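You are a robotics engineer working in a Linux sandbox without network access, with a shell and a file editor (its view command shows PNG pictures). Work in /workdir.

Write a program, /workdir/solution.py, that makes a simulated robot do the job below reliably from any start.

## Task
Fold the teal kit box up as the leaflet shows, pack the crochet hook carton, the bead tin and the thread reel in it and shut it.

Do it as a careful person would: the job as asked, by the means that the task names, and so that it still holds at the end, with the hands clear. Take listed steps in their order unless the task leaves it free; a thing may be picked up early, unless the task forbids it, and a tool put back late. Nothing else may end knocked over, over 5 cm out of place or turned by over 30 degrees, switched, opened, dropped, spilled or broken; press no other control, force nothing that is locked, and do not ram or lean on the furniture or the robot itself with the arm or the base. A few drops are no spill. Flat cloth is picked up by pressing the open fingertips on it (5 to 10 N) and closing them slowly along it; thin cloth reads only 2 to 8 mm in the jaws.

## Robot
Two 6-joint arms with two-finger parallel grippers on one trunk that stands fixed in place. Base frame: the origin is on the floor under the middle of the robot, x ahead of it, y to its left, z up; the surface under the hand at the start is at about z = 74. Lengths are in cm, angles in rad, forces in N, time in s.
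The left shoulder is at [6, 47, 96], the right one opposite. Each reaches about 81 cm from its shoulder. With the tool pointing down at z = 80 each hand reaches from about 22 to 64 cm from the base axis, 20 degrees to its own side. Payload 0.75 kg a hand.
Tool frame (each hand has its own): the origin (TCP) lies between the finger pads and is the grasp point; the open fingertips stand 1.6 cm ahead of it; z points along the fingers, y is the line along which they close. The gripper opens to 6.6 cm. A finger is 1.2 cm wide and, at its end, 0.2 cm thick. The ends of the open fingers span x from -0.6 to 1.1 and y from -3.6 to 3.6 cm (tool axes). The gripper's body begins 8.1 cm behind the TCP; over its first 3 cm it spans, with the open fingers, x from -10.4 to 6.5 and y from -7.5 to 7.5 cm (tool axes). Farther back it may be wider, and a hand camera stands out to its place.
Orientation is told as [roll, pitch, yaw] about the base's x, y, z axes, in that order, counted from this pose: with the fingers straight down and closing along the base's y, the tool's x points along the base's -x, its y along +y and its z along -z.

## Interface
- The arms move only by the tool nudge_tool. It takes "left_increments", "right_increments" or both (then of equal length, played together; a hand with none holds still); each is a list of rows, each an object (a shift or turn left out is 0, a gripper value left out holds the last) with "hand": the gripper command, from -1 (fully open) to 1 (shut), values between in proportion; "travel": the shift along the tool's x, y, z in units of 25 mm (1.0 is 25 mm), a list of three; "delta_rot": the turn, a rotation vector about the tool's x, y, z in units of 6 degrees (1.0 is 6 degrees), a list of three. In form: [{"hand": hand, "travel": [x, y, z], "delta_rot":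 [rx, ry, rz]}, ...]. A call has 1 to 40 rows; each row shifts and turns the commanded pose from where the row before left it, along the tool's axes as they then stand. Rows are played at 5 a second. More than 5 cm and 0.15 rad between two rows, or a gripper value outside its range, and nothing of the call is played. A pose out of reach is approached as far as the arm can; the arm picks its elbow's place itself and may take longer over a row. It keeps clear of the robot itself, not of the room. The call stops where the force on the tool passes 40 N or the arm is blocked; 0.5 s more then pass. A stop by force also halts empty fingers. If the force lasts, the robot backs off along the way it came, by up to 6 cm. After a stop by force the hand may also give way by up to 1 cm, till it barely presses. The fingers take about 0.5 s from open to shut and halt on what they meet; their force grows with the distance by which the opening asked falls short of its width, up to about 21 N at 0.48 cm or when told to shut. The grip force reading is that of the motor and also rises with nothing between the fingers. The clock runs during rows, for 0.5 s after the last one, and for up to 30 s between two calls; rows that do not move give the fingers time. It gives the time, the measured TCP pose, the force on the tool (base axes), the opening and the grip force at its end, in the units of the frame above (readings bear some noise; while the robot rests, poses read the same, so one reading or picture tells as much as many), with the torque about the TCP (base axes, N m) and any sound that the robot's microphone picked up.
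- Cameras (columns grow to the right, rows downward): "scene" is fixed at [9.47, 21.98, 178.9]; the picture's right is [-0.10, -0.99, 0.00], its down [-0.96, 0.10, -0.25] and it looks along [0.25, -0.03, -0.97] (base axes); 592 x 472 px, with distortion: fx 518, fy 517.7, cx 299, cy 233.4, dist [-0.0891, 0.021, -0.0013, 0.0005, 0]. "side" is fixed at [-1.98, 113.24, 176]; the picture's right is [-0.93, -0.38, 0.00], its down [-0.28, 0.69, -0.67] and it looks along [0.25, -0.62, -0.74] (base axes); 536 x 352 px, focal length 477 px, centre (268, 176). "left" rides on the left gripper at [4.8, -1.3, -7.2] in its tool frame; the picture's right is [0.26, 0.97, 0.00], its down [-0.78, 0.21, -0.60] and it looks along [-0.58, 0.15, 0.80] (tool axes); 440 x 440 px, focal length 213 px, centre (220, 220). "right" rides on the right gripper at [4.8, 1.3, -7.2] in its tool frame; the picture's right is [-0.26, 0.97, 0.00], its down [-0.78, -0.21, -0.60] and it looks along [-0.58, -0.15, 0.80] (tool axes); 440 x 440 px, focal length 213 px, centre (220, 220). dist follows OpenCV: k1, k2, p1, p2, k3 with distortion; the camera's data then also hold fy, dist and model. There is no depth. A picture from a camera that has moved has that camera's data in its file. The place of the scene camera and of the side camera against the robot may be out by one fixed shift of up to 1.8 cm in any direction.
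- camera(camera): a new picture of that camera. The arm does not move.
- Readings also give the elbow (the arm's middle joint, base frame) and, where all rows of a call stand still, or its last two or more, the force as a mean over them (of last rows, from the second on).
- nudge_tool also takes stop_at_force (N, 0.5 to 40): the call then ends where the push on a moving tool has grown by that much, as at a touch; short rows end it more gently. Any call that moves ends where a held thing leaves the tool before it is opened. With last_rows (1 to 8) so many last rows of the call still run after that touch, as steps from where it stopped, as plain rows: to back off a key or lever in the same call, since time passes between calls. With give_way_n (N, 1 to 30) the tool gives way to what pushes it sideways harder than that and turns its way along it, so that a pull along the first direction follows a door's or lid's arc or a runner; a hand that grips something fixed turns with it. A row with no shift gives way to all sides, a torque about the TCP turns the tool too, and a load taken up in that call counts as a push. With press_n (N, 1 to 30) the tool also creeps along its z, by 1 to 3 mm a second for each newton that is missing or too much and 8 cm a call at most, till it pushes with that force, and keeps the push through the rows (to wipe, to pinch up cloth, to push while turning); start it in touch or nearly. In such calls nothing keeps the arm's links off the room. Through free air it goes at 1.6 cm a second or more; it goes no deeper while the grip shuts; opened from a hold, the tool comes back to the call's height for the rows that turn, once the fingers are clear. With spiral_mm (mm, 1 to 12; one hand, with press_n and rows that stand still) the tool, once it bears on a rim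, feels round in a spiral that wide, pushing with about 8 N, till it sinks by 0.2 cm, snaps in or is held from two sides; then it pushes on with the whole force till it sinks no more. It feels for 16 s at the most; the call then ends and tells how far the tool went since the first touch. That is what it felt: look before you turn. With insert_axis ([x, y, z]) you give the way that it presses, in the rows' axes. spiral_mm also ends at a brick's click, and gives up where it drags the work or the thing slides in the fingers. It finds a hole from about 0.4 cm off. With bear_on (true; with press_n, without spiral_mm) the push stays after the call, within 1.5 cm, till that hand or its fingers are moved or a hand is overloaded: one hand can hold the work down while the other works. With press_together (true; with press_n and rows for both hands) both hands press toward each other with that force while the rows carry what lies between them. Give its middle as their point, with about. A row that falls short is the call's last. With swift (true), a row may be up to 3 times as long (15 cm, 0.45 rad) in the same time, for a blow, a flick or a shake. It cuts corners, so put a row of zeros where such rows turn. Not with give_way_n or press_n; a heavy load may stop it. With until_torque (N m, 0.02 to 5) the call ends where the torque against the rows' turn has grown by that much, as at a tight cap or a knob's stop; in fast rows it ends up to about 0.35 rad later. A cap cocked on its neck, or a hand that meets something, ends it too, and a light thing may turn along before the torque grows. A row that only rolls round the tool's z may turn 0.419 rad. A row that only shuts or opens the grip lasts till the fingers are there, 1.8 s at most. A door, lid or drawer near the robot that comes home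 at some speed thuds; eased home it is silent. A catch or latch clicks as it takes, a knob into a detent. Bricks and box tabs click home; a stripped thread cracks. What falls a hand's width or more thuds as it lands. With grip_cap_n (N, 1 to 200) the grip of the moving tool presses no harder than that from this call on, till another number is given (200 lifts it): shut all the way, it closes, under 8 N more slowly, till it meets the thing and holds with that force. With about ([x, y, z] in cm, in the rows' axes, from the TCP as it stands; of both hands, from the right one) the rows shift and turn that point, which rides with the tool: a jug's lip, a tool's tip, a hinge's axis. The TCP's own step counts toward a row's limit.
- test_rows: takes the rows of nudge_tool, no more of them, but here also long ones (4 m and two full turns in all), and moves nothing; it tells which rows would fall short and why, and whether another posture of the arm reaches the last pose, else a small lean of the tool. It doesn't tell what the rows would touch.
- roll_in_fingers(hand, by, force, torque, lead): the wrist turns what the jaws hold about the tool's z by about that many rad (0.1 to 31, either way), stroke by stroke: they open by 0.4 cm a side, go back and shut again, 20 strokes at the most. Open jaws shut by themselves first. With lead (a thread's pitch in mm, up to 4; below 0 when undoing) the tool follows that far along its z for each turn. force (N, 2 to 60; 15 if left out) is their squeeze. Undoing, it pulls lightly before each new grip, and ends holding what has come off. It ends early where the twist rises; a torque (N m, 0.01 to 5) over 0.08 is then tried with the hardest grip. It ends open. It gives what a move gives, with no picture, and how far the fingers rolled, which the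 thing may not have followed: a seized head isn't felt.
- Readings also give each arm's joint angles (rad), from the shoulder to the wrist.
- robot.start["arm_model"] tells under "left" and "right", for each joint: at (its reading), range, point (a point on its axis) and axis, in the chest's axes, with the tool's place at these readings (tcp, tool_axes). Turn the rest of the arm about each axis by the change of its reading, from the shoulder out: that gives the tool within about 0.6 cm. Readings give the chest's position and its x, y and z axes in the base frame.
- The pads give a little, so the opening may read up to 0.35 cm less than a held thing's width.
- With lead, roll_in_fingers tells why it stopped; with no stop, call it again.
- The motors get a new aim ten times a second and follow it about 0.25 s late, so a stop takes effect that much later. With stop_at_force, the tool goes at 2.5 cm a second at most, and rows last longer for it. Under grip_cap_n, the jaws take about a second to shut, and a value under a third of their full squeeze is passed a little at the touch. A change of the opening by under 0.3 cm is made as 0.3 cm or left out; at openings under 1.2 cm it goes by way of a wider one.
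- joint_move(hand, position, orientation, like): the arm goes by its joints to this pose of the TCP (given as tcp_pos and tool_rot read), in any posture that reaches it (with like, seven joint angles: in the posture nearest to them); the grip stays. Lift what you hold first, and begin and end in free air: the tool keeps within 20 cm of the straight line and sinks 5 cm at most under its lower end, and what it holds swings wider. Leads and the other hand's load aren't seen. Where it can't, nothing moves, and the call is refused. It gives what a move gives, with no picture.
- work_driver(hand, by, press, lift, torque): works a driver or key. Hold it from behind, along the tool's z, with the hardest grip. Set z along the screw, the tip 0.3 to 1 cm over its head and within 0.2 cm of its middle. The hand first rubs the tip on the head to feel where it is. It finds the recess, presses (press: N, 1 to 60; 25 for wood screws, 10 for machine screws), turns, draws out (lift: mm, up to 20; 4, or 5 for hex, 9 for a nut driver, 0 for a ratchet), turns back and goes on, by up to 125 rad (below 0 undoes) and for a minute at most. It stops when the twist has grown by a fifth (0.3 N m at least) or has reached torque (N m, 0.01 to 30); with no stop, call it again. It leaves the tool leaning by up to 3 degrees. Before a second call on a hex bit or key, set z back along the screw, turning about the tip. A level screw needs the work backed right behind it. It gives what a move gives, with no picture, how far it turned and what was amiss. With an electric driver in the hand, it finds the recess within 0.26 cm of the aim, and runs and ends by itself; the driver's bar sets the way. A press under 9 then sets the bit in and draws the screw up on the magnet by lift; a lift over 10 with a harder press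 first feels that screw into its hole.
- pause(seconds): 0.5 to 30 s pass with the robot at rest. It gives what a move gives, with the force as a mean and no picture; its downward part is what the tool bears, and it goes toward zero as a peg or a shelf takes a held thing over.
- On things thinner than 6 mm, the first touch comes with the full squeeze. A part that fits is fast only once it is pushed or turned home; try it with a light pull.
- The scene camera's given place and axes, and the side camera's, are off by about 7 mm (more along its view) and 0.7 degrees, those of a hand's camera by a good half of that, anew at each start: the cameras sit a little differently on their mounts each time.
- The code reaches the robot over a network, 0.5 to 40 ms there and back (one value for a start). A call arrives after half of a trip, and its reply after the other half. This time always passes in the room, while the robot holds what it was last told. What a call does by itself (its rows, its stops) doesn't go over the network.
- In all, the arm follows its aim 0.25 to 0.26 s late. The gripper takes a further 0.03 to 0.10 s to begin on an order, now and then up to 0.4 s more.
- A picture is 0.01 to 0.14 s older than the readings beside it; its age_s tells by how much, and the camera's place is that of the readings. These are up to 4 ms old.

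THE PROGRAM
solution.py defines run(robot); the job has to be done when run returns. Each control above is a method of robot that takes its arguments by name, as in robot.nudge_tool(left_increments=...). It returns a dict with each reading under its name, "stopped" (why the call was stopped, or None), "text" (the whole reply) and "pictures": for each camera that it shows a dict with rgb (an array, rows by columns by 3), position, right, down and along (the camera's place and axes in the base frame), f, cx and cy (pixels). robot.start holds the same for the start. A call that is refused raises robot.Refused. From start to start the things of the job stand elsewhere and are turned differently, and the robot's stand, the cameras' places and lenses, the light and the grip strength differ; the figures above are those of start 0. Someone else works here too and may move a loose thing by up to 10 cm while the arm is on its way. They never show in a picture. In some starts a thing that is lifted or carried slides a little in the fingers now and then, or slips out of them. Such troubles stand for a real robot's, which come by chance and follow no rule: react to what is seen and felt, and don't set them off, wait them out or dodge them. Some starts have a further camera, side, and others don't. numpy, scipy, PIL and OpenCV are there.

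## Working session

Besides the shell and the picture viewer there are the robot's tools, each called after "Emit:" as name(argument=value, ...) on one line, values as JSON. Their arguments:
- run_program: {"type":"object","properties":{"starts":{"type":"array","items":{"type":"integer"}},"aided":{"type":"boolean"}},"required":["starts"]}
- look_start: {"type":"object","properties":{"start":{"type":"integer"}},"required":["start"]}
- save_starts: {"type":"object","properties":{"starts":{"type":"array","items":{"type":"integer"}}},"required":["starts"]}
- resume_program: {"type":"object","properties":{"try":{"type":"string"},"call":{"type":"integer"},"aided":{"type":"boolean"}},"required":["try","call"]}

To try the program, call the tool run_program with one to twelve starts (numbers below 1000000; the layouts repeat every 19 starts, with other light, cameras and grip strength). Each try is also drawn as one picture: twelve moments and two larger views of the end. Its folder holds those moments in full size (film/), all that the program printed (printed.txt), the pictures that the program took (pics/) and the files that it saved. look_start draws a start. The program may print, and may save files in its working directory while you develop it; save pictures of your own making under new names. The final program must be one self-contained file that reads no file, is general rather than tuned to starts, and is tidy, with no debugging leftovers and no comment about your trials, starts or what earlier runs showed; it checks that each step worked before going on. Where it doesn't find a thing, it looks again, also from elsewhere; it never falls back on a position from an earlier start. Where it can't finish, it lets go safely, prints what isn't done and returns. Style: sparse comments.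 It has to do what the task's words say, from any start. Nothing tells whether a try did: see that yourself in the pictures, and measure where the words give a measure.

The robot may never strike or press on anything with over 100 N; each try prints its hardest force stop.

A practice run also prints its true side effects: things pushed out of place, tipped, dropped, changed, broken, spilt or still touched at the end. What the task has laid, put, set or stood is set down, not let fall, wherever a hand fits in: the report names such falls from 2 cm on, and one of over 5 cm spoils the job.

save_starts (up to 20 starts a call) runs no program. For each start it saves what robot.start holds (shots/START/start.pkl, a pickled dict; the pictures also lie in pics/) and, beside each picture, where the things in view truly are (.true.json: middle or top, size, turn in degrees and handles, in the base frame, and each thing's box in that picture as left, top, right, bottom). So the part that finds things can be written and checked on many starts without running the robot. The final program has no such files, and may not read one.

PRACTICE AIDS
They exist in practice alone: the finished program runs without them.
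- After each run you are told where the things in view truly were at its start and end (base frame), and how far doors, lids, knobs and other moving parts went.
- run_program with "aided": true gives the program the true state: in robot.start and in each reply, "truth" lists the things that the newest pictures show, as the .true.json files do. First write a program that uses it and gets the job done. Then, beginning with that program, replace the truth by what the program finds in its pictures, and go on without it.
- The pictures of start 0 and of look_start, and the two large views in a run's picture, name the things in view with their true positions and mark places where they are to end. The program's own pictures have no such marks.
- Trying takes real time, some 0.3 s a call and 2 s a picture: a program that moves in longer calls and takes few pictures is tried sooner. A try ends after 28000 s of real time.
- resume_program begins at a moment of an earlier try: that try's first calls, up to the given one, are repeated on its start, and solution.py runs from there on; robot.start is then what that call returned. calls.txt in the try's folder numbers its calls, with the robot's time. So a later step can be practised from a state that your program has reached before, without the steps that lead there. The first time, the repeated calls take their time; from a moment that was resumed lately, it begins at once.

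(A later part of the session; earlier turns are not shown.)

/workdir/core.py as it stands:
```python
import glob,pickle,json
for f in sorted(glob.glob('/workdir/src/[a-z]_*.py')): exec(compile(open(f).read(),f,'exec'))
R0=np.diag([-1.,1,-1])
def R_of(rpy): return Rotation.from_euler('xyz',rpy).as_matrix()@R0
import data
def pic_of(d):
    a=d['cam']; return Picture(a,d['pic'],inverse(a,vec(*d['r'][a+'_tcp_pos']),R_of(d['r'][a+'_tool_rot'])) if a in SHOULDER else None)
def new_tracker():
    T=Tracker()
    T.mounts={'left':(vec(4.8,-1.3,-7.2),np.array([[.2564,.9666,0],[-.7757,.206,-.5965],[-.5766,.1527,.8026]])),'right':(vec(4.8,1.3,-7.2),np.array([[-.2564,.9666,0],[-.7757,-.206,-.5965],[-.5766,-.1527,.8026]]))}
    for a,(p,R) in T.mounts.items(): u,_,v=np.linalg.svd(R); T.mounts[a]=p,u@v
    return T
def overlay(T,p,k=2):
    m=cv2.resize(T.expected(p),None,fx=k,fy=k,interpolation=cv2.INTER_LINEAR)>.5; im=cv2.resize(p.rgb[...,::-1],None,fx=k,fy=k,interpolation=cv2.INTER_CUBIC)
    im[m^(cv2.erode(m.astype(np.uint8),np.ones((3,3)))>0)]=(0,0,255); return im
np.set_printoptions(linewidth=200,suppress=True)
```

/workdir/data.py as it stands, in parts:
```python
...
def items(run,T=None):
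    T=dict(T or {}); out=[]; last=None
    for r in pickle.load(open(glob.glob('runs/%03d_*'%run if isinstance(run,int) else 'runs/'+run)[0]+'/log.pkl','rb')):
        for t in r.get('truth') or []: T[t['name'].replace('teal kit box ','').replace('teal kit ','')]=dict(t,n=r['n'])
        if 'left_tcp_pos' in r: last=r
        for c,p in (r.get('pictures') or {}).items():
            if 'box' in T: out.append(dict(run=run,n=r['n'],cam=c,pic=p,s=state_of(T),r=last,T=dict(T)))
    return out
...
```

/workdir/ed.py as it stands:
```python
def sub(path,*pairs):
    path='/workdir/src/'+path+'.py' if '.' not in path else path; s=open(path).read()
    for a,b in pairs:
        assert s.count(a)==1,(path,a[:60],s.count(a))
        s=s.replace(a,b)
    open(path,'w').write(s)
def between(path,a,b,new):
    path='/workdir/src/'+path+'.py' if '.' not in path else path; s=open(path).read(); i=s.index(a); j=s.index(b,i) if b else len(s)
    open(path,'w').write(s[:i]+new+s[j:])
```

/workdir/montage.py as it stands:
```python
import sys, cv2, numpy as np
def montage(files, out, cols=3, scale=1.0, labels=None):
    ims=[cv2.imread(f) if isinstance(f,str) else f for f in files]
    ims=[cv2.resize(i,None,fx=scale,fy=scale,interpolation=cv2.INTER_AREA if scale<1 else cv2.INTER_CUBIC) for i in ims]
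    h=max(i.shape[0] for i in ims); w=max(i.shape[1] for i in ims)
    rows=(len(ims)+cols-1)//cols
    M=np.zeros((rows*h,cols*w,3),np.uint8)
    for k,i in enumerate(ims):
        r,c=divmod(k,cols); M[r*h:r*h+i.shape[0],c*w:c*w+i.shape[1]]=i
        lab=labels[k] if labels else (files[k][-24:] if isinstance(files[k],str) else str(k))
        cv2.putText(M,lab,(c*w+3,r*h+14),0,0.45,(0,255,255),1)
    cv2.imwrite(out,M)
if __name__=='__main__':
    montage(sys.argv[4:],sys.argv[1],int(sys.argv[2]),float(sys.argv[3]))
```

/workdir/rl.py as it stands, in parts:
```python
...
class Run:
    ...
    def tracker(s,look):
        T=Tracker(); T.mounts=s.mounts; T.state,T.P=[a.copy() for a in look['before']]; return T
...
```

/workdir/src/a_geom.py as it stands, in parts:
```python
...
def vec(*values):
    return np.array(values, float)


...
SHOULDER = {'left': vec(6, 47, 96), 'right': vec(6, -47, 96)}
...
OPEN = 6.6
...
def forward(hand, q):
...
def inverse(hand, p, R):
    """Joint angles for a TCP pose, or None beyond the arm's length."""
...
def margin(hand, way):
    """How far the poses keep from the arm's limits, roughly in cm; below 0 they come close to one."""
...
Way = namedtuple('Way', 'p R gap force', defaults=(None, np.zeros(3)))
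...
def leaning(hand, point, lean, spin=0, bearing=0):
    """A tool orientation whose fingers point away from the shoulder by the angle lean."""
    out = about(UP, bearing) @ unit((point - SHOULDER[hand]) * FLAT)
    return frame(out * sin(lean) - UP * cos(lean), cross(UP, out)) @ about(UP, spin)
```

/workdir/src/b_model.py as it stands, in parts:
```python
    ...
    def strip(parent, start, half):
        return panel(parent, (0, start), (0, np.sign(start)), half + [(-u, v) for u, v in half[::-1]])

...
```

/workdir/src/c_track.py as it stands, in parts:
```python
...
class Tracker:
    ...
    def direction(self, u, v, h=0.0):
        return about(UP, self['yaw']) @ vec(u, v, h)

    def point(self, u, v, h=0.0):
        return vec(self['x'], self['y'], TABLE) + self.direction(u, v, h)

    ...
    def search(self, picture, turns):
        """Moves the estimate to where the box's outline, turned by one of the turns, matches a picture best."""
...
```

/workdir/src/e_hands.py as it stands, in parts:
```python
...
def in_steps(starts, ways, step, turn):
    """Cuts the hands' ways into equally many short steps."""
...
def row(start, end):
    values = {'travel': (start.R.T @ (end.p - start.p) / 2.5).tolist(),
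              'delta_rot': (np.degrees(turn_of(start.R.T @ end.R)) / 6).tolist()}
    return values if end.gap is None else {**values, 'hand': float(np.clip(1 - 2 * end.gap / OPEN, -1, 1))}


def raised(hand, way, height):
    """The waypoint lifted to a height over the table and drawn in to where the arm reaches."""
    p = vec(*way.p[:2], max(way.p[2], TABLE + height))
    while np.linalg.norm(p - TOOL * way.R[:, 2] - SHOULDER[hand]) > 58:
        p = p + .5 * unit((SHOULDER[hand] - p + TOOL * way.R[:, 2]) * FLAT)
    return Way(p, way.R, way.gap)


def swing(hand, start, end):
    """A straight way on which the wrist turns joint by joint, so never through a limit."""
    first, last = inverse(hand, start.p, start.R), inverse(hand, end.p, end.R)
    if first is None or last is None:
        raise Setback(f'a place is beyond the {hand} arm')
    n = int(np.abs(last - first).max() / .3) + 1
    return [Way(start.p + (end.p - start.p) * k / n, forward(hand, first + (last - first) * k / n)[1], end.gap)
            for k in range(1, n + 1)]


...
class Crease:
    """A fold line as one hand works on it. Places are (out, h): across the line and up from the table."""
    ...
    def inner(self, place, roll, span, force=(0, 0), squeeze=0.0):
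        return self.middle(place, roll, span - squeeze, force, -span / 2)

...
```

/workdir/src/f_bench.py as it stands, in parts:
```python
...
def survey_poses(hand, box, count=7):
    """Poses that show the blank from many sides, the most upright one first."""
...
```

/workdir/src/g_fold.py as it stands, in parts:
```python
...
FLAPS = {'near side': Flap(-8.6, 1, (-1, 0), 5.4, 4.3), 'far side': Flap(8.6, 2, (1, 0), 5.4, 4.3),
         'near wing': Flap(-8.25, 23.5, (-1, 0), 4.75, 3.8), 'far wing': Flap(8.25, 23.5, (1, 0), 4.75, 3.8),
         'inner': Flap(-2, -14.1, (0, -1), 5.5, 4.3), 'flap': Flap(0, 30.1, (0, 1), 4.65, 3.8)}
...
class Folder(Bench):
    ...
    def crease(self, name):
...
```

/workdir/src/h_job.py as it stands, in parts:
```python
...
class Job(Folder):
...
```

```bash
cd /workdir && cat > t_x.py <<'E'
from rl import *
np.set_printoptions(precision=2,suppress=True,linewidth=150)
R=Run('056_start32')
look=[l for l in R.looks if l['n']==79][0]; T=R.tracker(look)
class H: pass
J=Job.__new__(Job); J.box=T
c=J.crease('far side'); print('pitch',c.pitch)
for r in (-3,0,3,6,9,12,16,20,25,30,35,40,45):
    w=c.inner((-.65,.15),r,5.8); print(r,inverse('left',w.p,w.R),margin('left',[w]))
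R=Run('056_start21')
look=[l for l in R.looks if l['n']==19][-1]; T=R.tracker(look)
P=survey_poses('right',T)
for a,b in zip(P,P[1:]):
    s,e=raised('right',a,14),raised('right',b,14)
    qs=np.array([inverse('right',w.p,w.R) for w in in_steps({'r':a},{'r':[s]+swing('right',s,e)+[b]},4,7.4)['r']]); print(qs.min(0),qs.max(0))
E
python3 t_x.py | head -40; cat mock.py | head -70
```

```text
pitch 25
-3 [-0.45  0.83  1.19 -0.54  0.97  1.7 ] 6.2456872709519935
0 [-0.45  0.8   1.25 -0.56  0.9   1.74] 5.950840975530902
3 [-0.45  0.77  1.31 -0.59  0.82  1.78] 5.238542893463309
6 [-0.46  0.74  1.36 -0.62  0.75  1.83] 4.533167247638445
9 [-0.46  0.71  1.41 -0.66  0.68  1.89] 3.836911127397968
12 [-0.47  0.69  1.47 -0.71  0.62  1.96] 3.1535390190498553
16 [-0.47  0.66  1.53 -0.8   0.53  2.08] 2.273577222587915
20 [-0.48  0.64  1.59 -0.93  0.45  2.23] 1.4540346519965064
25 [-0.49  0.61  1.67 -1.18  0.36  2.5 ] 0.5925709826377246
30 [-0.5   0.6   1.74 -1.55  0.31  2.9 ] -0.5065429522363818
35 [-0.51  0.59  1.8  -1.99  0.31 -2.92] -0.6641242258681501
40 [-0.52  0.59  1.86 -2.35  0.37 -2.53] 0.7409232531191712
45 [-0.53  0.6   1.91 -2.6   0.47 -2.26] 1.7201837463459073
[ 0.64  0.3   1.26 -0.05  0.4  -0.22] [1.01 0.5  1.9  1.68 1.14 0.07]
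[ 0.63  0.3   0.81  0.83  0.4  -0.17] [0.73 0.9  1.9  1.68 1.31 1.71]
"""Kinematic dry run of solution.py: perfect arms, folds follow a script. python3 mock.py START.."""
import sys,runpy,pickle,numpy as np,data
from scipy.spatial import cKDTree
from dry import hull,BODY
from xlib import R_of,rpy_of,rv2R,A,SH
S={-d['run']:d for d in data.shots() if d['cam']=='scene'}
for k in map(int,sys.argv[1:]):
    g=runpy.run_path('solution.py')['run'].__globals__; s=S[k]['s']; T=S[k]['T']
    g['friction_band']=lambda q:(np.zeros(6),np.zeros(6)); g['wind_up']=lambda *a:np.zeros(6)
    class M:
        class Refused(Exception): pass
        def __init__(m):
            m.start=dict(S[k]['r']); m.p={a:(np.array(m.start[a+'_tcp_pos']),R_of(m.start[a+'_tool_rot'])) for a in SH}; m.g={a:6.6 for a in SH}; m.t=0; m.block=0; m.times={}
        def nudge_tool(m,left_increments=None,right_increments=None,**kw):
            rows={'left':left_increments,'right':right_increments}; n=max(len(v or []) for v in rows.values()); dm=zm=99; xm=-99
            assert not(left_increments and right_increments) or len(left_increments)==len(right_increments)
            for i in range(n):
                for a,v in rows.items():
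                    if not v: continue
                    r=v[i]; p,R=m.p[a]; m.p[a]=(p+R@A(*r['travel'])*2.5,R@rv2R(A(*r['delta_rot'])*np.radians(6)))
                    if 'hand' in r: m.g[a]=max((1-r['hand'])*3.3,m.block)
                H={a:hull(a,*m.p[a],m.g[a]) for a in SH}
                if np.linalg.norm(m.p['left'][0]-m.p['right'][0])<40: dm=min(dm,cKDTree(H['left']).query(H['right'],distance_upper_bound=8)[0].min())
                zm=min(zm,min((BODY[a]@m.p[a][1].T+m.p[a][0])[:,2].min() for a in SH)-74)
                h=H['left']; h=h[np.abs(h[:,1]-s['y']-7)<23]
                if len(h): xm=max(xm,(h[:,0]-.27*(h[:,2]-74)).max()-LEAF)
            m.t+=n*.2+.5; sp=g['SPY']
            if dm<3.3: print('[%d %s clear %.1f]'%(sp.n,sp.tag,dm),end='')
            if zm<.6: print('[%d %s low %.1f]'%(sp.n,sp.tag,zm),end='')
            if xm>0: print('[%d %s leaflet %.1f]'%(sp.n,sp.tag,xm),end='')
            r=dict(stopped=None,text='time_s',heard='')
            for a in SH: r.update({a+'_tcp_pos':list(m.p[a][0]),a+'_tool_rot':list(rpy_of(m.p[a][1])),a+'_finger_gap':m.g[a],a+'_gripper_force':0,a+'_elbow':[10,0,130],a+'_contact_force':[0,0,0]})
            return r
        def camera(m,camera): return dict(pictures={camera:S[k]['r']['pictures'][camera]},text='')
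        def pause(m,seconds): return m.nudge_tool([{'travel':[0,0,0],'delta_rot':[0,0,0]}])
    LEAF=max(55,(np.vstack([p.outline for p in g['PANELS'].values()])@rv2R([0,0,np.radians(s['yaw'])])[:2,:2].T)[:,0].max()+s['x']+2)
    import os; rs=np.random.RandomState(k+100*int(os.environ.get('SEED',0))); JIT={n:rs.uniform(-1,1,2)*float(os.environ.get('JIT',0)) for n in ('tin','reel','carton')}
    m=M(); Tr=g['Tracker']; B=g['Bench']; F=g['Folder']
    def search(t,*a):
        for n in ('x','y','yaw'): t.expect(n,s[n],.1)
    def observe(t,*a):
        for n in g['FOLDS']: t.expect(n,86 if 'ear' in n and t[n]==65 else 92 if n=='lid' and t[n]==80 else t[n],.1)
        return True
    g['Hands'].trim=lambda *a:0
    Tr.search=search; Tr.observe=observe; Tr.fit_fingertips=lambda *a:0
    def note(b,p,names=g['KINDS'],*a):
        for n,mm in (('tin','bead tin'),('reel','thread reel'),('carton','crochet hook carton')): b.things.setdefault(n,g['Spot'](A(*T[mm]['centre'][:2])+JIT[n],T[mm]['yaw']))
        return set(names)
    B.note_things=note
    def wrap(c,name,before=None,after=None):
        f=getattr(c,name)
        def w(self,*a,**kw):
            before and before(self,*a); r=f(self,*a,**kw); after and after(self,*a); return r
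        setattr(c,name,w)
    wrap(B,'carry',lambda b,h,n,*a:setattr(m,'block',g['KINDS'][n].width-.1),lambda b,*a:setattr(m,'block',0))
    wrap(F,'lever_up',after=lambda b,n,*a:b.box.expect(n,b.box[n]+(8 if b.box[n]<25 else 25),1))
    wrap(F,'overbend',after=lambda b,n,*a:b.box.expect(n,85,1))
    F.skim=lambda b,c,p,r,f:-1.3
    oldgrips=g['grips']
    def grips(h,n,a,b,r):
        o=oldgrips(h,n,a,b,r); print('%s%s(%.0f %.0f)>(%.0f %.0f)s%.1ft%.0f '%(h[0],n[0],*a.xy,*b.xy,o[0],np.degrees(np.arccos(-o[1][2,2]))),end='') if b.xy[1]<-8 or h=='left' or o[0]<-.6 else 0; return o
    g['grips']=grips
    wrap(F,'roll_front_over',lambda *a:setattr(m,'block',.55),lambda *a:setattr(m,'block',0))
    wrap(F,'press_home',after=lambda b,*a:setattr(b.hands,'heard','click'))
    wrap(g['Job'],'attempt',after=lambda b,st:m.times.update({st.__name__:round(m.t)}))
    print('== start',k); g['run'](m)Traceback (most recent call last):
  File "/workdir/t_x.py", line 15, in <module>
    qs=np.array([inverse('right',w.p,w.R) for w in in_steps({'r':a},{'r':[s]+swing('right',s,e)+[b]},4,7.4)['r']]); print(qs.min(0),qs.max(0))
ValueError: setting an array element with a sequence. The requested array has an inhomogeneous shape after 1 dimensions. The detected shape was (38,) + inhomogeneous part.
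```

```bash
cd /workdir && PYTHONPATH=. python3 - <<'E'
from ed import sub
sub('src/e_hands.py',
("""    n = int(np.abs(last - first).max() / .3) + 1
    return [Way(start.p + (end.p - start.p) * k / n, forward(hand, first + (last - first) * k / n)[1], end.gap)
            for k in range(1, n + 1)]
""","""    shares = np.linspace(0, 1, int(np.abs(last - first).max() / .3) + 2)[1:-1]
    way = [Way(start.p + (end.p - start.p) * k, forward(hand, first + (last - first) * k)[1], end.gap) for k in shares]
    return [raised(hand, pose, 0) for pose in way] + [end]
"""))
E
cat > t_x.py <<'E'
from rl import *
np.set_printoptions(precision=2,suppress=True,linewidth=150)
R=Run('056_start32')
look=[l for l in R.looks if l['n']==79][0]; T=R.tracker(look)
LAY=[(35,34,18),(36,17,11),(47,7,-5),(38,22,19),(44,24,-20),(47,7,-1),(39,19,-35),(45,19,4),(45,20,4),(43,24,25),(47,22,9),(48,15,19),(41,22,-30),(36,18,-15),(34,15,21),(43,16,18),(47,24,-21),(32,20,14),(40,16,-24)]
def reach(c): return margin('left',[c.inner((-d,0),r,s) for d,s in ((.5,OPEN),(4.5,1)) for r in range(-3,46,3)])
for k,(x,y,yaw) in enumerate(LAY):
    T.state[:3]=x,y,yaw; out=''
    for name in ('near side','far side'):
        f=FLAPS[name]; out+=' | '+name[0]+' '+' '.join('%4.1f'%reach(Crease('left',T.point(f.u,f.v),T.direction(*f.outward),p)) for p in (0,10,15,20,25,30,35))
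    print('%2d'%k,'%.1f'%T.point(-8.6,1)[0],out)
bad=0;rs=np.random.RandomState(0)
for x,y,yaw in LAY*2:
    T.state[:3]=vec(x,y,yaw)+rs.uniform(-1.5,1.5,3)
    for hand in SHOULDER:
        P=survey_poses(hand,T); p = SHOULDER[hand] * (0, .95, 0) + vec(29, 0, 98); st=Way(p, leaning(hand, p, 0), OPEN); P=[st]+P+[st]
        for a,b in zip(P,P[1:]):
            s,e=raised(hand,a,14),raised(hand,b,14)
            qs=[inverse(hand,w.p,w.R) for w in in_steps({'r':a},{'r':[s]+swing(hand,s,e)+[b]},4,7.4)['r']]
            if any(q is None or q[1]>1.23 or not .1<q[4]<2.2 or abs(q[5])>3.05 for q in qs): bad+=1; print(hand,x,y,[q for q in qs if q is None or q[1]>1.23 or not .1<q[4]<2.2 or abs(q[5])>3.05][:1])
print('bad',bad)
E
python3 t_x.py | head -50
```

```text
 0 26.5  | n  0.2 -1.8 -1.9 -0.8 -2.4 -2.1 -2.4 | f -0.1 -2.4 -2.5 -1.3 -2.2 -2.8 -2.5
 1 27.4  | n  3.0  0.6 -0.7 -1.7 -1.7 -0.5 -1.3 | f  2.4 -0.0 -1.3 -2.5 -2.3 -2.8 -2.2
 2 38.5  | n -9.0 -9.0 -9.0 -9.0 -9.0 -3.8 -2.4 | f -9.0 -9.0 -9.0 -9.0 -9.0 -9.0 -9.0
 3 29.5  | n  2.7  0.3 -1.0 -2.1 -1.6 -0.7 -2.0 | f  2.2 -0.2 -1.5 -2.8 -2.1 -1.4 -2.7
 4 36.3  | n  1.3  1.5  1.8  1.9  2.0  2.1  2.1 | f -2.0 -1.8 -1.6 -2.0 -2.2 -2.4 -2.5
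 5 38.4  | n -9.0 -9.0 -9.0 -9.0 -4.1 -2.4 -1.3 | f -9.0 -9.0 -9.0 -9.0 -9.0 -9.0 -3.0
 6 32.5  | n  1.4  1.7  2.1  2.2  2.1  2.1  2.0 | f -2.5 -1.1 -1.8 -2.2 -2.3 -2.5 -2.5
 7 36.4  | n  0.2  1.5  0.7  0.3  0.3  0.7  1.6 | f -0.0 -0.8 -2.1 -2.7 -1.6 -2.6 -2.7
 8 36.4  | n  0.6  1.4  0.6  0.2  0.3  0.8  1.7 | f  0.4 -1.0 -2.2 -2.5 -1.5 -2.7 -2.7
 9 34.8  | n  3.2  0.9 -0.4 -1.5 -1.8 -0.8 -0.9 | f  2.6  0.2 -1.0 -2.3 -2.5 -2.5 -2.5
10 38.3  | n  0.3  1.5  0.7  0.2  0.2  0.7  1.5 | f  0.1 -0.8 -2.0 -2.6 -1.7 -2.8 -2.7
11 39.5  | n -2.7 -0.0  1.1  0.4 -0.5 -1.0 -0.5 | f -2.1  0.1  0.4 -0.9 -2.1 -2.6 -2.8
12 34.1  | n  1.4  1.6  2.0  2.3  2.3  2.3  2.0 | f -2.5 -1.4 -2.0 -2.3 -2.5 -2.6 -2.6
13 28.0  | n  1.6  0.3  0.1  0.3  0.9  1.7  0.7 | f -0.3 -2.5 -2.6 -2.4 -2.3 -2.2 -2.6
14 25.6  | n  3.8  1.3 -0.1 -1.5 -2.8 -1.6 -2.1 | f  3.4  1.0 -0.3 -1.7 -2.8 -2.9 -2.6
15 34.5  | n  1.9  1.9  0.6 -0.6 -1.5 -1.3 -0.3 | f  2.6  1.1 -0.2 -1.5 -2.7 -2.8 -2.0
16 39.3  | n -1.1 -0.7 -0.5 -0.4 -0.2 -0.1 -0.0 | f -2.2 -1.8 -1.9 -2.3 -2.4 -2.5 -2.5
17 23.4  | n  2.2 -0.2 -1.6 -2.6 -1.4 -2.6 -2.7 | f  1.9 -0.5 -1.7 -2.9 -2.1 -1.6 -2.7
18 32.6  | n  0.3  1.0  1.3  1.6  1.8  2.0  2.1 | f -1.2 -2.7 -1.6 -2.0 -2.2 -2.3 -2.5
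bad 0
```

```bash
cd /workdir && cat > fl.py <<'E'
"""python3 fl.py RUNGLOB..: first-lift and drag statistics"""
import sys,glob,re,collections,numpy as np
SH={'near side':'ns','far side':'fs','near wing':'nw','far wing':'fw','inner':'iw','flap':'fl'}
S=collections.defaultdict(list)
for d in sorted(sum([glob.glob('/workdir/runs/'+a) for a in sys.argv[1:]],[])):
    cur=None; box=None; row=collections.defaultdict(str)
    for l in open(d+'/trace.txt'):
        m=re.match(r' *\d+ (lever_up|overbend) ([a-z ]+)',l)
        if m: cur=dict(name=m[2].strip(),kind=m[1],box=box,body=0,stop=0); continue
        b=re.search(r'box \[([-\d.]+), ([-\d.]+)',l)
        if b: box=float(b[1]),float(b[2])
        if cur:
            cur['body']+='out of reach' in l; cur['stop']+='stopped in' in l
            if 'SEE' in l:
                a=re.findall(r'\b'+SH[cur['name']]+r' (-?\d+)~\d+(?:\[(-?\d+)\])?',l)
                if a:
                    v=int(a[-1][1] or a[-1][0]); n=cur['name']; prev=S[d,n][-1] if S[d,n] else 0; S[d,n].append(v)
                    if cur['box']: S[n,'flat' if prev<7 else cur['kind']].append((v-prev>5,box[0]-cur['box'][0],box[1]-cur['box'][1],cur['body']>0,cur['stop']>0,cur['box'][0]))
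                    row[n]+='%d%s%s '%(v,'b'*(cur['body']>0),'!'*(cur['stop']>0)); cur=None
    print(d.split('start')[-1].rjust(3),' | '.join(SH[n]+' '+r.strip() for n,r in row.items()))
for k in sorted(k for k in S if k[0] in SH):
    a=np.array(S[k],float); print('%-10s %-8s n%3d ok %.2f dx %.2f (%.1f..%.1f) dy %.2f body %.2f stop %.2f'%(*k,len(a),a[:,0].mean(),a[:,1].mean(),a[:,1].min(),a[:,1].max(),a[:,2].mean(),a[:,3].mean(),a[:,4].mean()))
E
python3 fl.py '056_*' | cut -c1-250
```

```text
 21 ns 17! 31 71 77 88 | fs 0 5 20 33 76! 89! | iw 12 19 26! | fw 8 22 39 80 94 | nw 21 78! 92 | fl 20 80!
 22 fs 16 31 72 91! | ns 17 30! 74 87! | iw 12 24 39 | fw 2 22 38 83 88! 94! | nw 1b 3b! 22 77! 92 | fl 3 24 78
 23 ns 18 33 76! 90! | fs 1 6 18 29 72 90! | iw 12 19 31 | fw 0 3 22 37 80 93 | nw 21b! 77 90 95 | fl 22 79!
 24 ns 1! 18 33 75! 86! | fs 8 21 31 77! 88! | iw -1 1 14! 25 | fw 1 22 37 77! 92 | nw 20 76! 92 | fl 1 22 78
 25 ns 18 33 75! 87! | fs 10 25 34 76! 91! | iw 0 11 19 29 | fw 5 22! 35 79 92 | nw 1b! 0b! 20 23! 78 89 94 | fl 1 23 81!
 26 ns 17 33 75! 86 | fs 8 22 31 74! 85! 92 | iw 12 24 | fw 1 1 20 34 79! 94
 28 ns 0 18! 31! 77! 90! | fs 8 22 34 76 91! | iw -1 -1 13 20 31 | fw 13 31 80! 94 | nw 1b! 1b! 21 78! 95 | fl 21! 21 39 80
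 32 fs 10 23 33 77! 89 | ns 1! 18 30! 72! 85! 94! | iw -1! 12 25 70! | fw 3 22 36 79! 93 | nw 1b! 21 77 93 | fl 23 79!
 34 ns 1 18 31! 74 79 84! 90 | fs 6 20 27 71! 84 90! | iw 2 15 26! | fw 11 27 44 81 93 | nw 19b! 35! 79 92 | fl 21 44 80
 35 ns 18 32 71 88 | fs 14 24 36 74 90! | iw 14 27 | fw 4 25 41 80 93 | nw 22 78! 93 | fl 3 23 80
 36 fs 1 8 19 26 68 86 | ns 1! 18! 31! 76! 92! | iw -1 0 11 21 35 | fw 9 22 39 80 80 92! | nw 1b 19b! 33! 82! 92 | fl 21! 79
 37 ns 1 14! 29! 74! 88 | fs 0 4 20 26 37! 76 89! | iw 12 22 33 | fw 13 28 78! 93 | nw 1b! 15 32 79! 93! | fl 1 22 84!
far side   flat     n 20 ok 0.65 dx 0.59 (-1.1..1.9) dy -0.29 body 0.00 stop 0.00
far side   lever_up n 33 ok 1.00 dx -0.72 (-3.1..1.0) dy -0.38 body 0.00 stop 0.21
far side   overbend n 13 ok 1.00 dx -1.52 (-3.6..-0.4) dy -0.35 body 0.00 stop 0.77
far wing   flat     n 21 ok 0.57 dx 0.50 (-0.8..2.2) dy 0.83 body 0.00 stop 0.05
far wing   lever_up n 27 ok 1.00 dx 0.45 (-1.4..2.2) dy 0.67 body 0.00 stop 0.19
far wing   overbend n 14 ok 0.86 dx -0.01 (-1.5..2.1) dy 0.53 body 0.00 stop 0.21
flap       flat     n 16 ok 0.69 dx 2.09 (0.3..3.9) dy -0.71 body 0.00 stop 0.12
flap       lever_up n 14 ok 0.93 dx 1.64 (0.4..3.3) dy -1.01 body 0.00 stop 0.36
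inner      flat     n 21 ok 0.57 dx -0.02 (-1.7..2.5) dy 0.26 body 0.00 stop 0.10
inner      lever_up n 20 ok 1.00 dx 0.37 (-1.0..1.5) dy 1.53 body 0.00 stop 0.15
near side  flat     n 18 ok 0.67 dx 0.32 (-1.5..1.1) dy -0.35 body 0.00 stop 0.39
near side  lever_up n 24 ok 1.00 dx 0.92 (0.4..2.5) dy -0.36 body 0.00 stop 0.58
near side  overbend n 16 ok 0.88 dx 2.39 (1.2..5.1) dy -0.17 body 0.00 stop 0.56
near wing  flat     n 20 ok 0.55 dx 0.52 (-0.7..2.4) dy -0.20 body 0.60 stop 0.50
near wing  lever_up n 15 ok 0.93 dx 1.36 (0.3..2.9) dy -0.31 body 0.00 stop 0.67
near wing  overbend n 13 ok 0.85 dx 1.98 (0.9..4.2) dy -0.43 body 0.00 stop 0.08
```

```bash
cd /workdir && cat >> fl.py <<'E'
for k in (('near wing','flat'),('near side','flat')): print(k,[(x[5],'b'*x[3]+'+'*x[0]) for x in sorted(S[k],key=lambda x:x[5])])
E
python3 fl.py '056_*' '053_*' | tail -2 | cut -c1-900; awk '/== 12/,0' runs/056_start37/trace.txt | cut -c1-200 | tail -22;  awk '/== 12/,0' runs/056_start35/trace.txt | cut -c1-200 | tail -9
```

```text
('near wing', 'flat') [(38.5, '+'), (38.5, ''), (38.5, '+'), (38.5, ''), (38.5, '+'), (38.5, 'b'), (38.5, 'b'), (38.5, ''), (38.5, '+'), (38.5, ''), (38.5, '+'), (38.5, 'b+'), (38.5, '+'), (38.5, 'b'), (38.5, 'b'), (38.5, '+'), (38.5, 'b+'), (38.5, '+'), (38.5, 'b'), (38.5, 'b'), (38.5, '+'), (38.5, 'b'), (38.5, 'b'), (38.5, '+'), (38.5, 'b'), (38.5, '+'), (38.5, 'b+'), (38.5, '+'), (38.5, 'b'), (38.5, 'b+'), (38.5, 'b'), (38.5, '+')]
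('near side', 'flat') [(38.8, '+'), (38.8, '+'), (39.5, '+'), (39.5, ''), (39.5, '+'), (39.5, '+'), (39.5, ''), (39.5, '+'), (39.5, ''), (39.5, '+'), (39.8, ''), (40.4, '+'), (40.7, '+'), (40.7, '+'), (40.7, ''), (40.9, ''), (41.1, '+'), (41.1, '+'), (41.2, '+'), (41.3, ''), (41.4, '+'), (41.5, '+'), (41.6, '+'), (41.7, ''), (41.7, '+'), (41.7, '+'), (42.0, ''), (42.1, '+'), (42.1, '+'), (42.4, '+'), (43.1, ''), (44.2, '+')]
605   . travel  L12 (-1.53 16.23 19.89) g6.58/0 F[-10, 11, -4] fw=91 t=96 iw=84 fl=81 ns=90 nw=93 nfe=90 nbe=89 fs=90 ffe=90 fbe=89 box [38.8, -0.5, 74.1] 1.0 t0
607   SEE sl q0.10 0.00 1 (38.8 -0.7 1) d(0.09 -0.06 -0.4)  
607 bring_lid_over
608   . travel  L15 (0.44 34.71 1.86) g0.00/24 F[-9, 1, 7] fw=91 t=96 iw=84 l=13 fl=81 ns=90 nw=93 nfe=90 fs=90 fw=93 ffe=90 box [38.8, -0.4, 74.1] 1.0 t0
609   . bring_lid_over  L40 (-0.18 2.81 13.58) g0.00/23 F[-8, 9, 4] fw=90 t=96 iw=84 bw=87 l=41 fl=81 nw=93 nfe=90 fs=90 fw=93 ffe=90 box [38.8, -0.4, 74.1] 1.0 t0
610   . bring_lid_over  L3 (-0.15 1.50 11.82) g0.00/24 F[-6, 8, 5] fw=90 t=96 iw=84 bw=90 l=48 fl=81 nw=93 nfe=90 fs=90 fw=93 ffe=90 box [38.8, -0.4, 74.1] 1.0 t0
611   . bring_lid_over  L3 (-0.14 1.09 10.41) g0.00/24 F[-8, 8, 5] fw=90 t=96 iw=84 bw=90 l=57 fl=81 nw=93 nfe=90 fw=93 ffe=90 fbe=90 box [38.8, -0.4, 74.1] 1.0 t0
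612   .   R8 (0.22 -11.09 6.96) g4.00/0 F[9, 6, -9] fw=90 t=95 iw=84 bw=90 l=57 fl=81 nw=93 nfe=90 fw=93 ffe=90 fbe=90 box [38.8, -0.4, 74.1] 1.0 t0
612 tuck_flap
613   . tuck_flap  R5 (0.43 -12.60 10.95) g4.00/0 F[-1, 0, -8] fw=90 t=95 iw=84 bw=90 l=58 fl=81 nw=93 nbe=90 fw=93 ffe=90 fbe=90 box [38.8, -0.4, 74.1] 1.0 t0
614   . tuck_flap  L3 (-0.13 0.98 9.24) g0.00/24 F[-6, 6, 6] fw=90 t=95 iw=84 bw=90 l=64 fl=81 nw=93 nbe=90 fs=90 fw=93 fbe=90 box [38.8, -0.4, 74.1] 1.0 t0
616   SEE sr q0.07 0.00 2 (38.7 -0.6 1) d(0.04 -0.08 -0.4) bw 89~1[90] l 66~1[64] fl 82~2[81] 
617   . tuck_flap  R11 (0.47 -6.53 8.55) g4.00/0 F[-7, -8, 5] fw=90 t=95 iw=84 bw=90 l=64 fl=110 nw=93 nfe=90 fw=93 ffe=90 fbe=90 box [38.8, -0.4, 74.1] 1.0 t0
618   . tuck_flap  L5 (0.10 1.10 7.02) g0.00/24 F[-10, 8, 6] R5 (0.33 -7.58 6.06) g4.00/0 F[2, 2, 4] fw=90 t=95 iw=84 bw=88 l=82 fl=94 nw=93 nfe=90 fw=93 ffe=90 fbe=90 box [38.8, -0.3, 74.1] 1.0 t0
619   . tuck_flap  R5 (0.18 -14.16 11.82) g4.00/0 F[9, 6, -7] t=95 iw=84 bw=88 l=82 fl=94 ns=90 nw=93 nbe=90 fs=90 fw=93 fbe=90 box [38.8, -0.3, 74.1] 1.0 t0
620   . tuck_flap  L4 (0.12 1.10 5.93) g0.00/24 F[-7, 7, 5] t=95 iw=84 bw=88 l=90 fl=90 ns=90 nw=93 nbe=90 fs=90 fw=93 fbe=90 box [38.8, -0.3, 74.1] 1.0 t0
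621   .   L11 (-0.10 12.92 18.02) g0.00/24 F[11, -6, -5] fw=90 t=95 iw=84 bw=88 l=88 fl=91 nfe=90 nbe=90 fw=93 ffe=90 fbe=90 box [38.8, -0.3, 74.1] 1.0 t0
622   . travel  L13 (-9.34 45.45 22.57) g6.61/0 F[11, -2, 2] fw=90 t=95 iw=84 l=88 fl=91 ns=90 nw=93 nfe=90 fs=90 fw=93 ffe=90 box [38.8, -0.3, 74.1] 1.0 t0
623   . travel  R9 (-1.08 -34.71 16.09) g6.61/0 F[0, 2, -7] fw=90 t=95 iw=84 l=88 fl=91 ns=90 nw=93 nfe=90 fs=90 fw=93 ffe=90 box [38.8, -0.3, 74.1] 1.0 t0
625   SEE sr q0.06 0.00 1 (38.8 -0.5 1) d(0.14 -0.08 -0.3) bw 87~2[88] l 88~3[88] fl 85~5[91] 
625 -- calls 23 fw=90 t=95 iw=84 bw=88 l=88 fl=91 ns=90 nw=93 nfe=90 nbe=90 fs=90 fw=93 ffe=90 fbe=90 box [38.8, -0.3, 74.1] 1.0 t0
626   . travel  R19 (-10.64 -44.12 22.20) g6.61/0 F[8, 0, 1] fw=90 t=95 iw=84 bw=88 fl=91 nfe=90 nbe=90 ffe=90 box [38.8, -0.3, 74.1] 1.0 t0
501   . tuck_flap  L5 (0.29 1.21 6.83) g0.00/21 F[-6, 4, 6] R5 (-0.10 -7.88 6.11) g3.99/0 F[3, 3, 6] fw=90 t=95 iw=84 bw=87 l=85 fl=92 nfe=90 fs=90 fw=93 ffe=90 fbe=90 box [39.4, -0.4, 74.1] 0.0 t0
502   . tuck_flap  R5 (-0.33 -14.41 11.51) g3.99/0 F[9, 5, -8] t=95 iw=84 bw=87 l=85 fl=92 ns=90 nw=93 nbe=90 fs=90 fw=93 fbe=90 box [39.4, -0.4, 74.1] 0.0 t0
503   . tuck_flap  L4 (0.28 1.22 5.72) g0.00/21 F[-6, 4, 5] t=95 iw=84 bw=88 l=93 fl=87 ns=90 nw=93 nbe=90 fs=90 fw=93 fbe=90 box [39.4, -0.4, 74.1] 0.0 t0
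504   .   L11 (-0.25 13.18 17.49) g0.00/21 F[11, -6, -5] fw=90 t=95 iw=84 bw=88 l=94 fl=86 nw=93 nfe=90 nbe=90 ffe=90 fbe=90 box [39.4, -0.4, 74.1] 0.0 t0
505   . travel  L13 (-10.71 45.57 22.33) g6.60/0 F[10, -1, 1] fw=90 t=95 iw=84 l=94 fl=86 ns=90 nw=93 nfe=90 fs=90 fw=93 ffe=90 box [39.4, -0.4, 74.1] 0.0 t0
506   . travel  R9 (-0.72 -35.07 15.75) g6.60/0 F[1, 3, -10] fw=90 t=95 iw=84 l=94 fl=86 ns=90 nw=93 nfe=90 fs=90 ffe=90 box [39.4, -0.4, 74.1] 0.0 t0
508   SEE sr q0.12 0.00 1 (38.9 -0.9 -0) d(-0.13 -0.04 -0.1) bw 88~2[88] l 89~5[94] fl 85~5[86] 
508 -- calls 23 fw=90 t=95 iw=84 bw=88 l=94 fl=86 ns=90 nw=93 nfe=90 nbe=90 fs=90 fw=93 ffe=90 fbe=90 box [39.4, -0.4, 74.1] 0.0 t0
509   . travel  R19 (-10.12 -43.93 22.42) g6.60/0 F[11, -1, 0] fw=90 t=95 iw=84 bw=88 fl=86 nfe=90 nbe=90 ffe=90 box [39.4, -0.4, 74.1] 0.0 t0
```

```bash
cd /workdir && ls runs/056_start37/film | tr '\n' ' '; python3 - <<'E'
import cv2,glob
from montage import montage
ims=[]
for s in (37,35,25):
    f=sorted(glob.glob(f'runs/056_start{s}/pics/*right.png'))[-1]; ims.append(cv2.imread(f))
montage(ims,'v/m.png',3)
E
```

```text
00_0s.png 01_115s.png 02_230s.png 03_394s.png 04_514s.png 05_635s.png 06_728s.png 07_777s.png 08_823s.png 09_900s.png 10_972s.png 11_1021s.png 
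```

View /workdir/v/m.png

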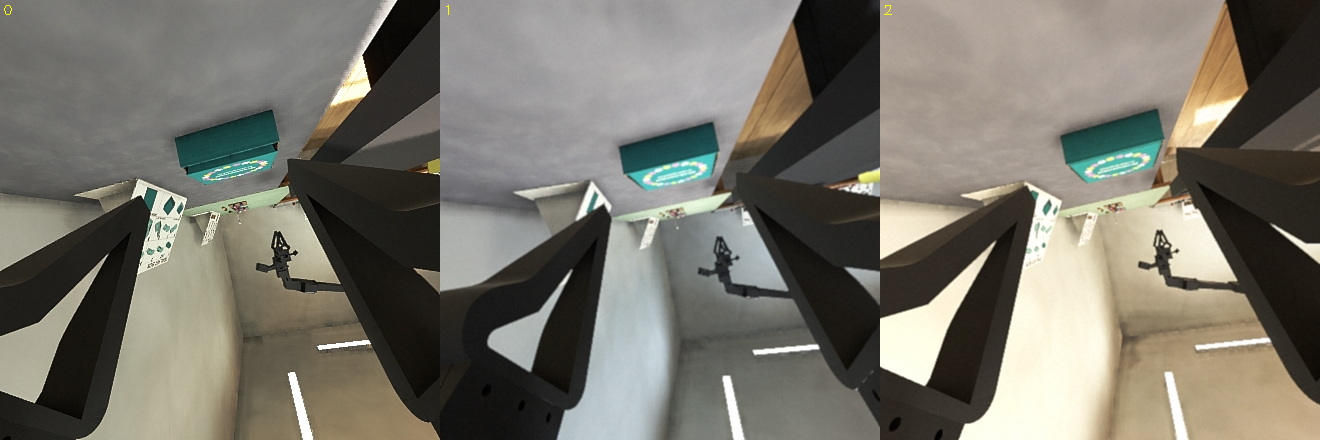

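```bash
cd /workdir && sed -i "s/re.search(r'box \\\\\[/re.search(r' box \\\\[/" fl.py && grep -n "b=re" fl.py && python3 fl.py '056_*' '053_*' | tail -17 | cut -c1-700
```

```text
10:        b=re.search(r' box \[([-\d.]+), ([-\d.]+)',l)
far side   lever_up n 57 ok 1.00 dx -0.71 (-1.2..0.0) dy -0.14 body 0.00 stop 0.28
far side   overbend n 25 ok 0.92 dx -1.08 (-2.3..-0.4) dy -0.15 body 0.00 stop 0.84
far wing   flat     n 41 ok 0.44 dx 0.21 (-0.5..0.6) dy -0.14 body 0.00 stop 0.02
far wing   lever_up n 37 ok 1.00 dx -0.18 (-0.8..0.5) dy -0.09 body 0.00 stop 0.22
far wing   overbend n 20 ok 0.90 dx -0.16 (-0.6..0.2) dy -0.08 body 0.00 stop 0.15
flap       flat     n 27 ok 0.63 dx 0.97 (-0.2..1.6) dy -0.45 body 0.00 stop 0.15
flap       lever_up n 21 ok 0.95 dx 0.48 (0.1..1.5) dy -0.62 body 0.00 stop 0.43
inner      flat     n 41 ok 0.54 dx 0.47 (0.0..0.8) dy 0.41 body 0.00 stop 0.05
inner      lever_up n 39 ok 1.00 dx 0.34 (-0.3..1.0) dy 0.71 body 0.00 stop 0.08
near side  flat     n 32 ok 0.69 dx 0.57 (0.3..1.1) dy -0.31 body 0.00 stop 0.28
near side  lever_up n 44 ok 1.00 dx 0.81 (0.3..1.3) dy -0.20 body 0.00 stop 0.50
near side  overbend n 30 ok 0.90 dx 1.72 (1.0..2.9) dy -0.01 body 0.00 stop 0.63
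near wing  flat     n 32 ok 0.53 dx 0.29 (-0.3..1.5) dy -0.33 body 0.47 stop 0.44
near wing  lever_up n 23 ok 0.96 dx 0.64 (0.0..1.1) dy -0.23 body 0.00 stop 0.61
near wing  overbend n 23 ok 0.74 dx 1.07 (0.7..2.1) dy -0.32 body 0.00 stop 0.04
('near wing', 'flat') [(37.0, 'b'), (37.5, ''), (37.5, 'b'), (37.8, 'b+'), (37.8, 'b'), (38.0, '+'), (38.0, 'b+'), (38.1, '+'), (38.1, 'b'), (38.2, 'b'), (38.2, 'b'), (38.3, 'b'), (38.6, 'b'), (38.7, ''), (38.8, '+'), (38.8, 'b'), (38.9, '+'), (38.9, '+'), (39.2, '+'), (39.2, '+'), (39.2, 'b+'), (39.2, '+'), (39.2, 'b+'), (39.3, 'b'), (39.3, 'b'), (39.4, ''), (39.6, ''), (39.7, '+'), (39.7, '+'), (40.3, '+'), (40.6, '+'), (40.6, '+')]
('near side', 'flat') [(37.6, ''), (38.0, '+'), (38.8, '+'), (38.8, '+'), (38.9, ''), (38.9, '+'), (39.1, ''), (39.5, '+'), (39.5, '+'), (39.5, '+'), (39.8, ''), (40.4, '+'), (40.7, '+'), (40.7, '+'), (40.7, ''), (40.9, ''), (41.1, '+'), (41.1, '+'), (41.2, '+'), (41.3, ''), (41.4, '+'), (41.5, '+'), (41.6, '+'), (41.7, ''), (41.7, '+'), (41.7, '+'), (42.0, ''), (42.1, '+'), (42.1, '+'), (42.4, '+'), (43.1, ''), (44.2, '+')]
```

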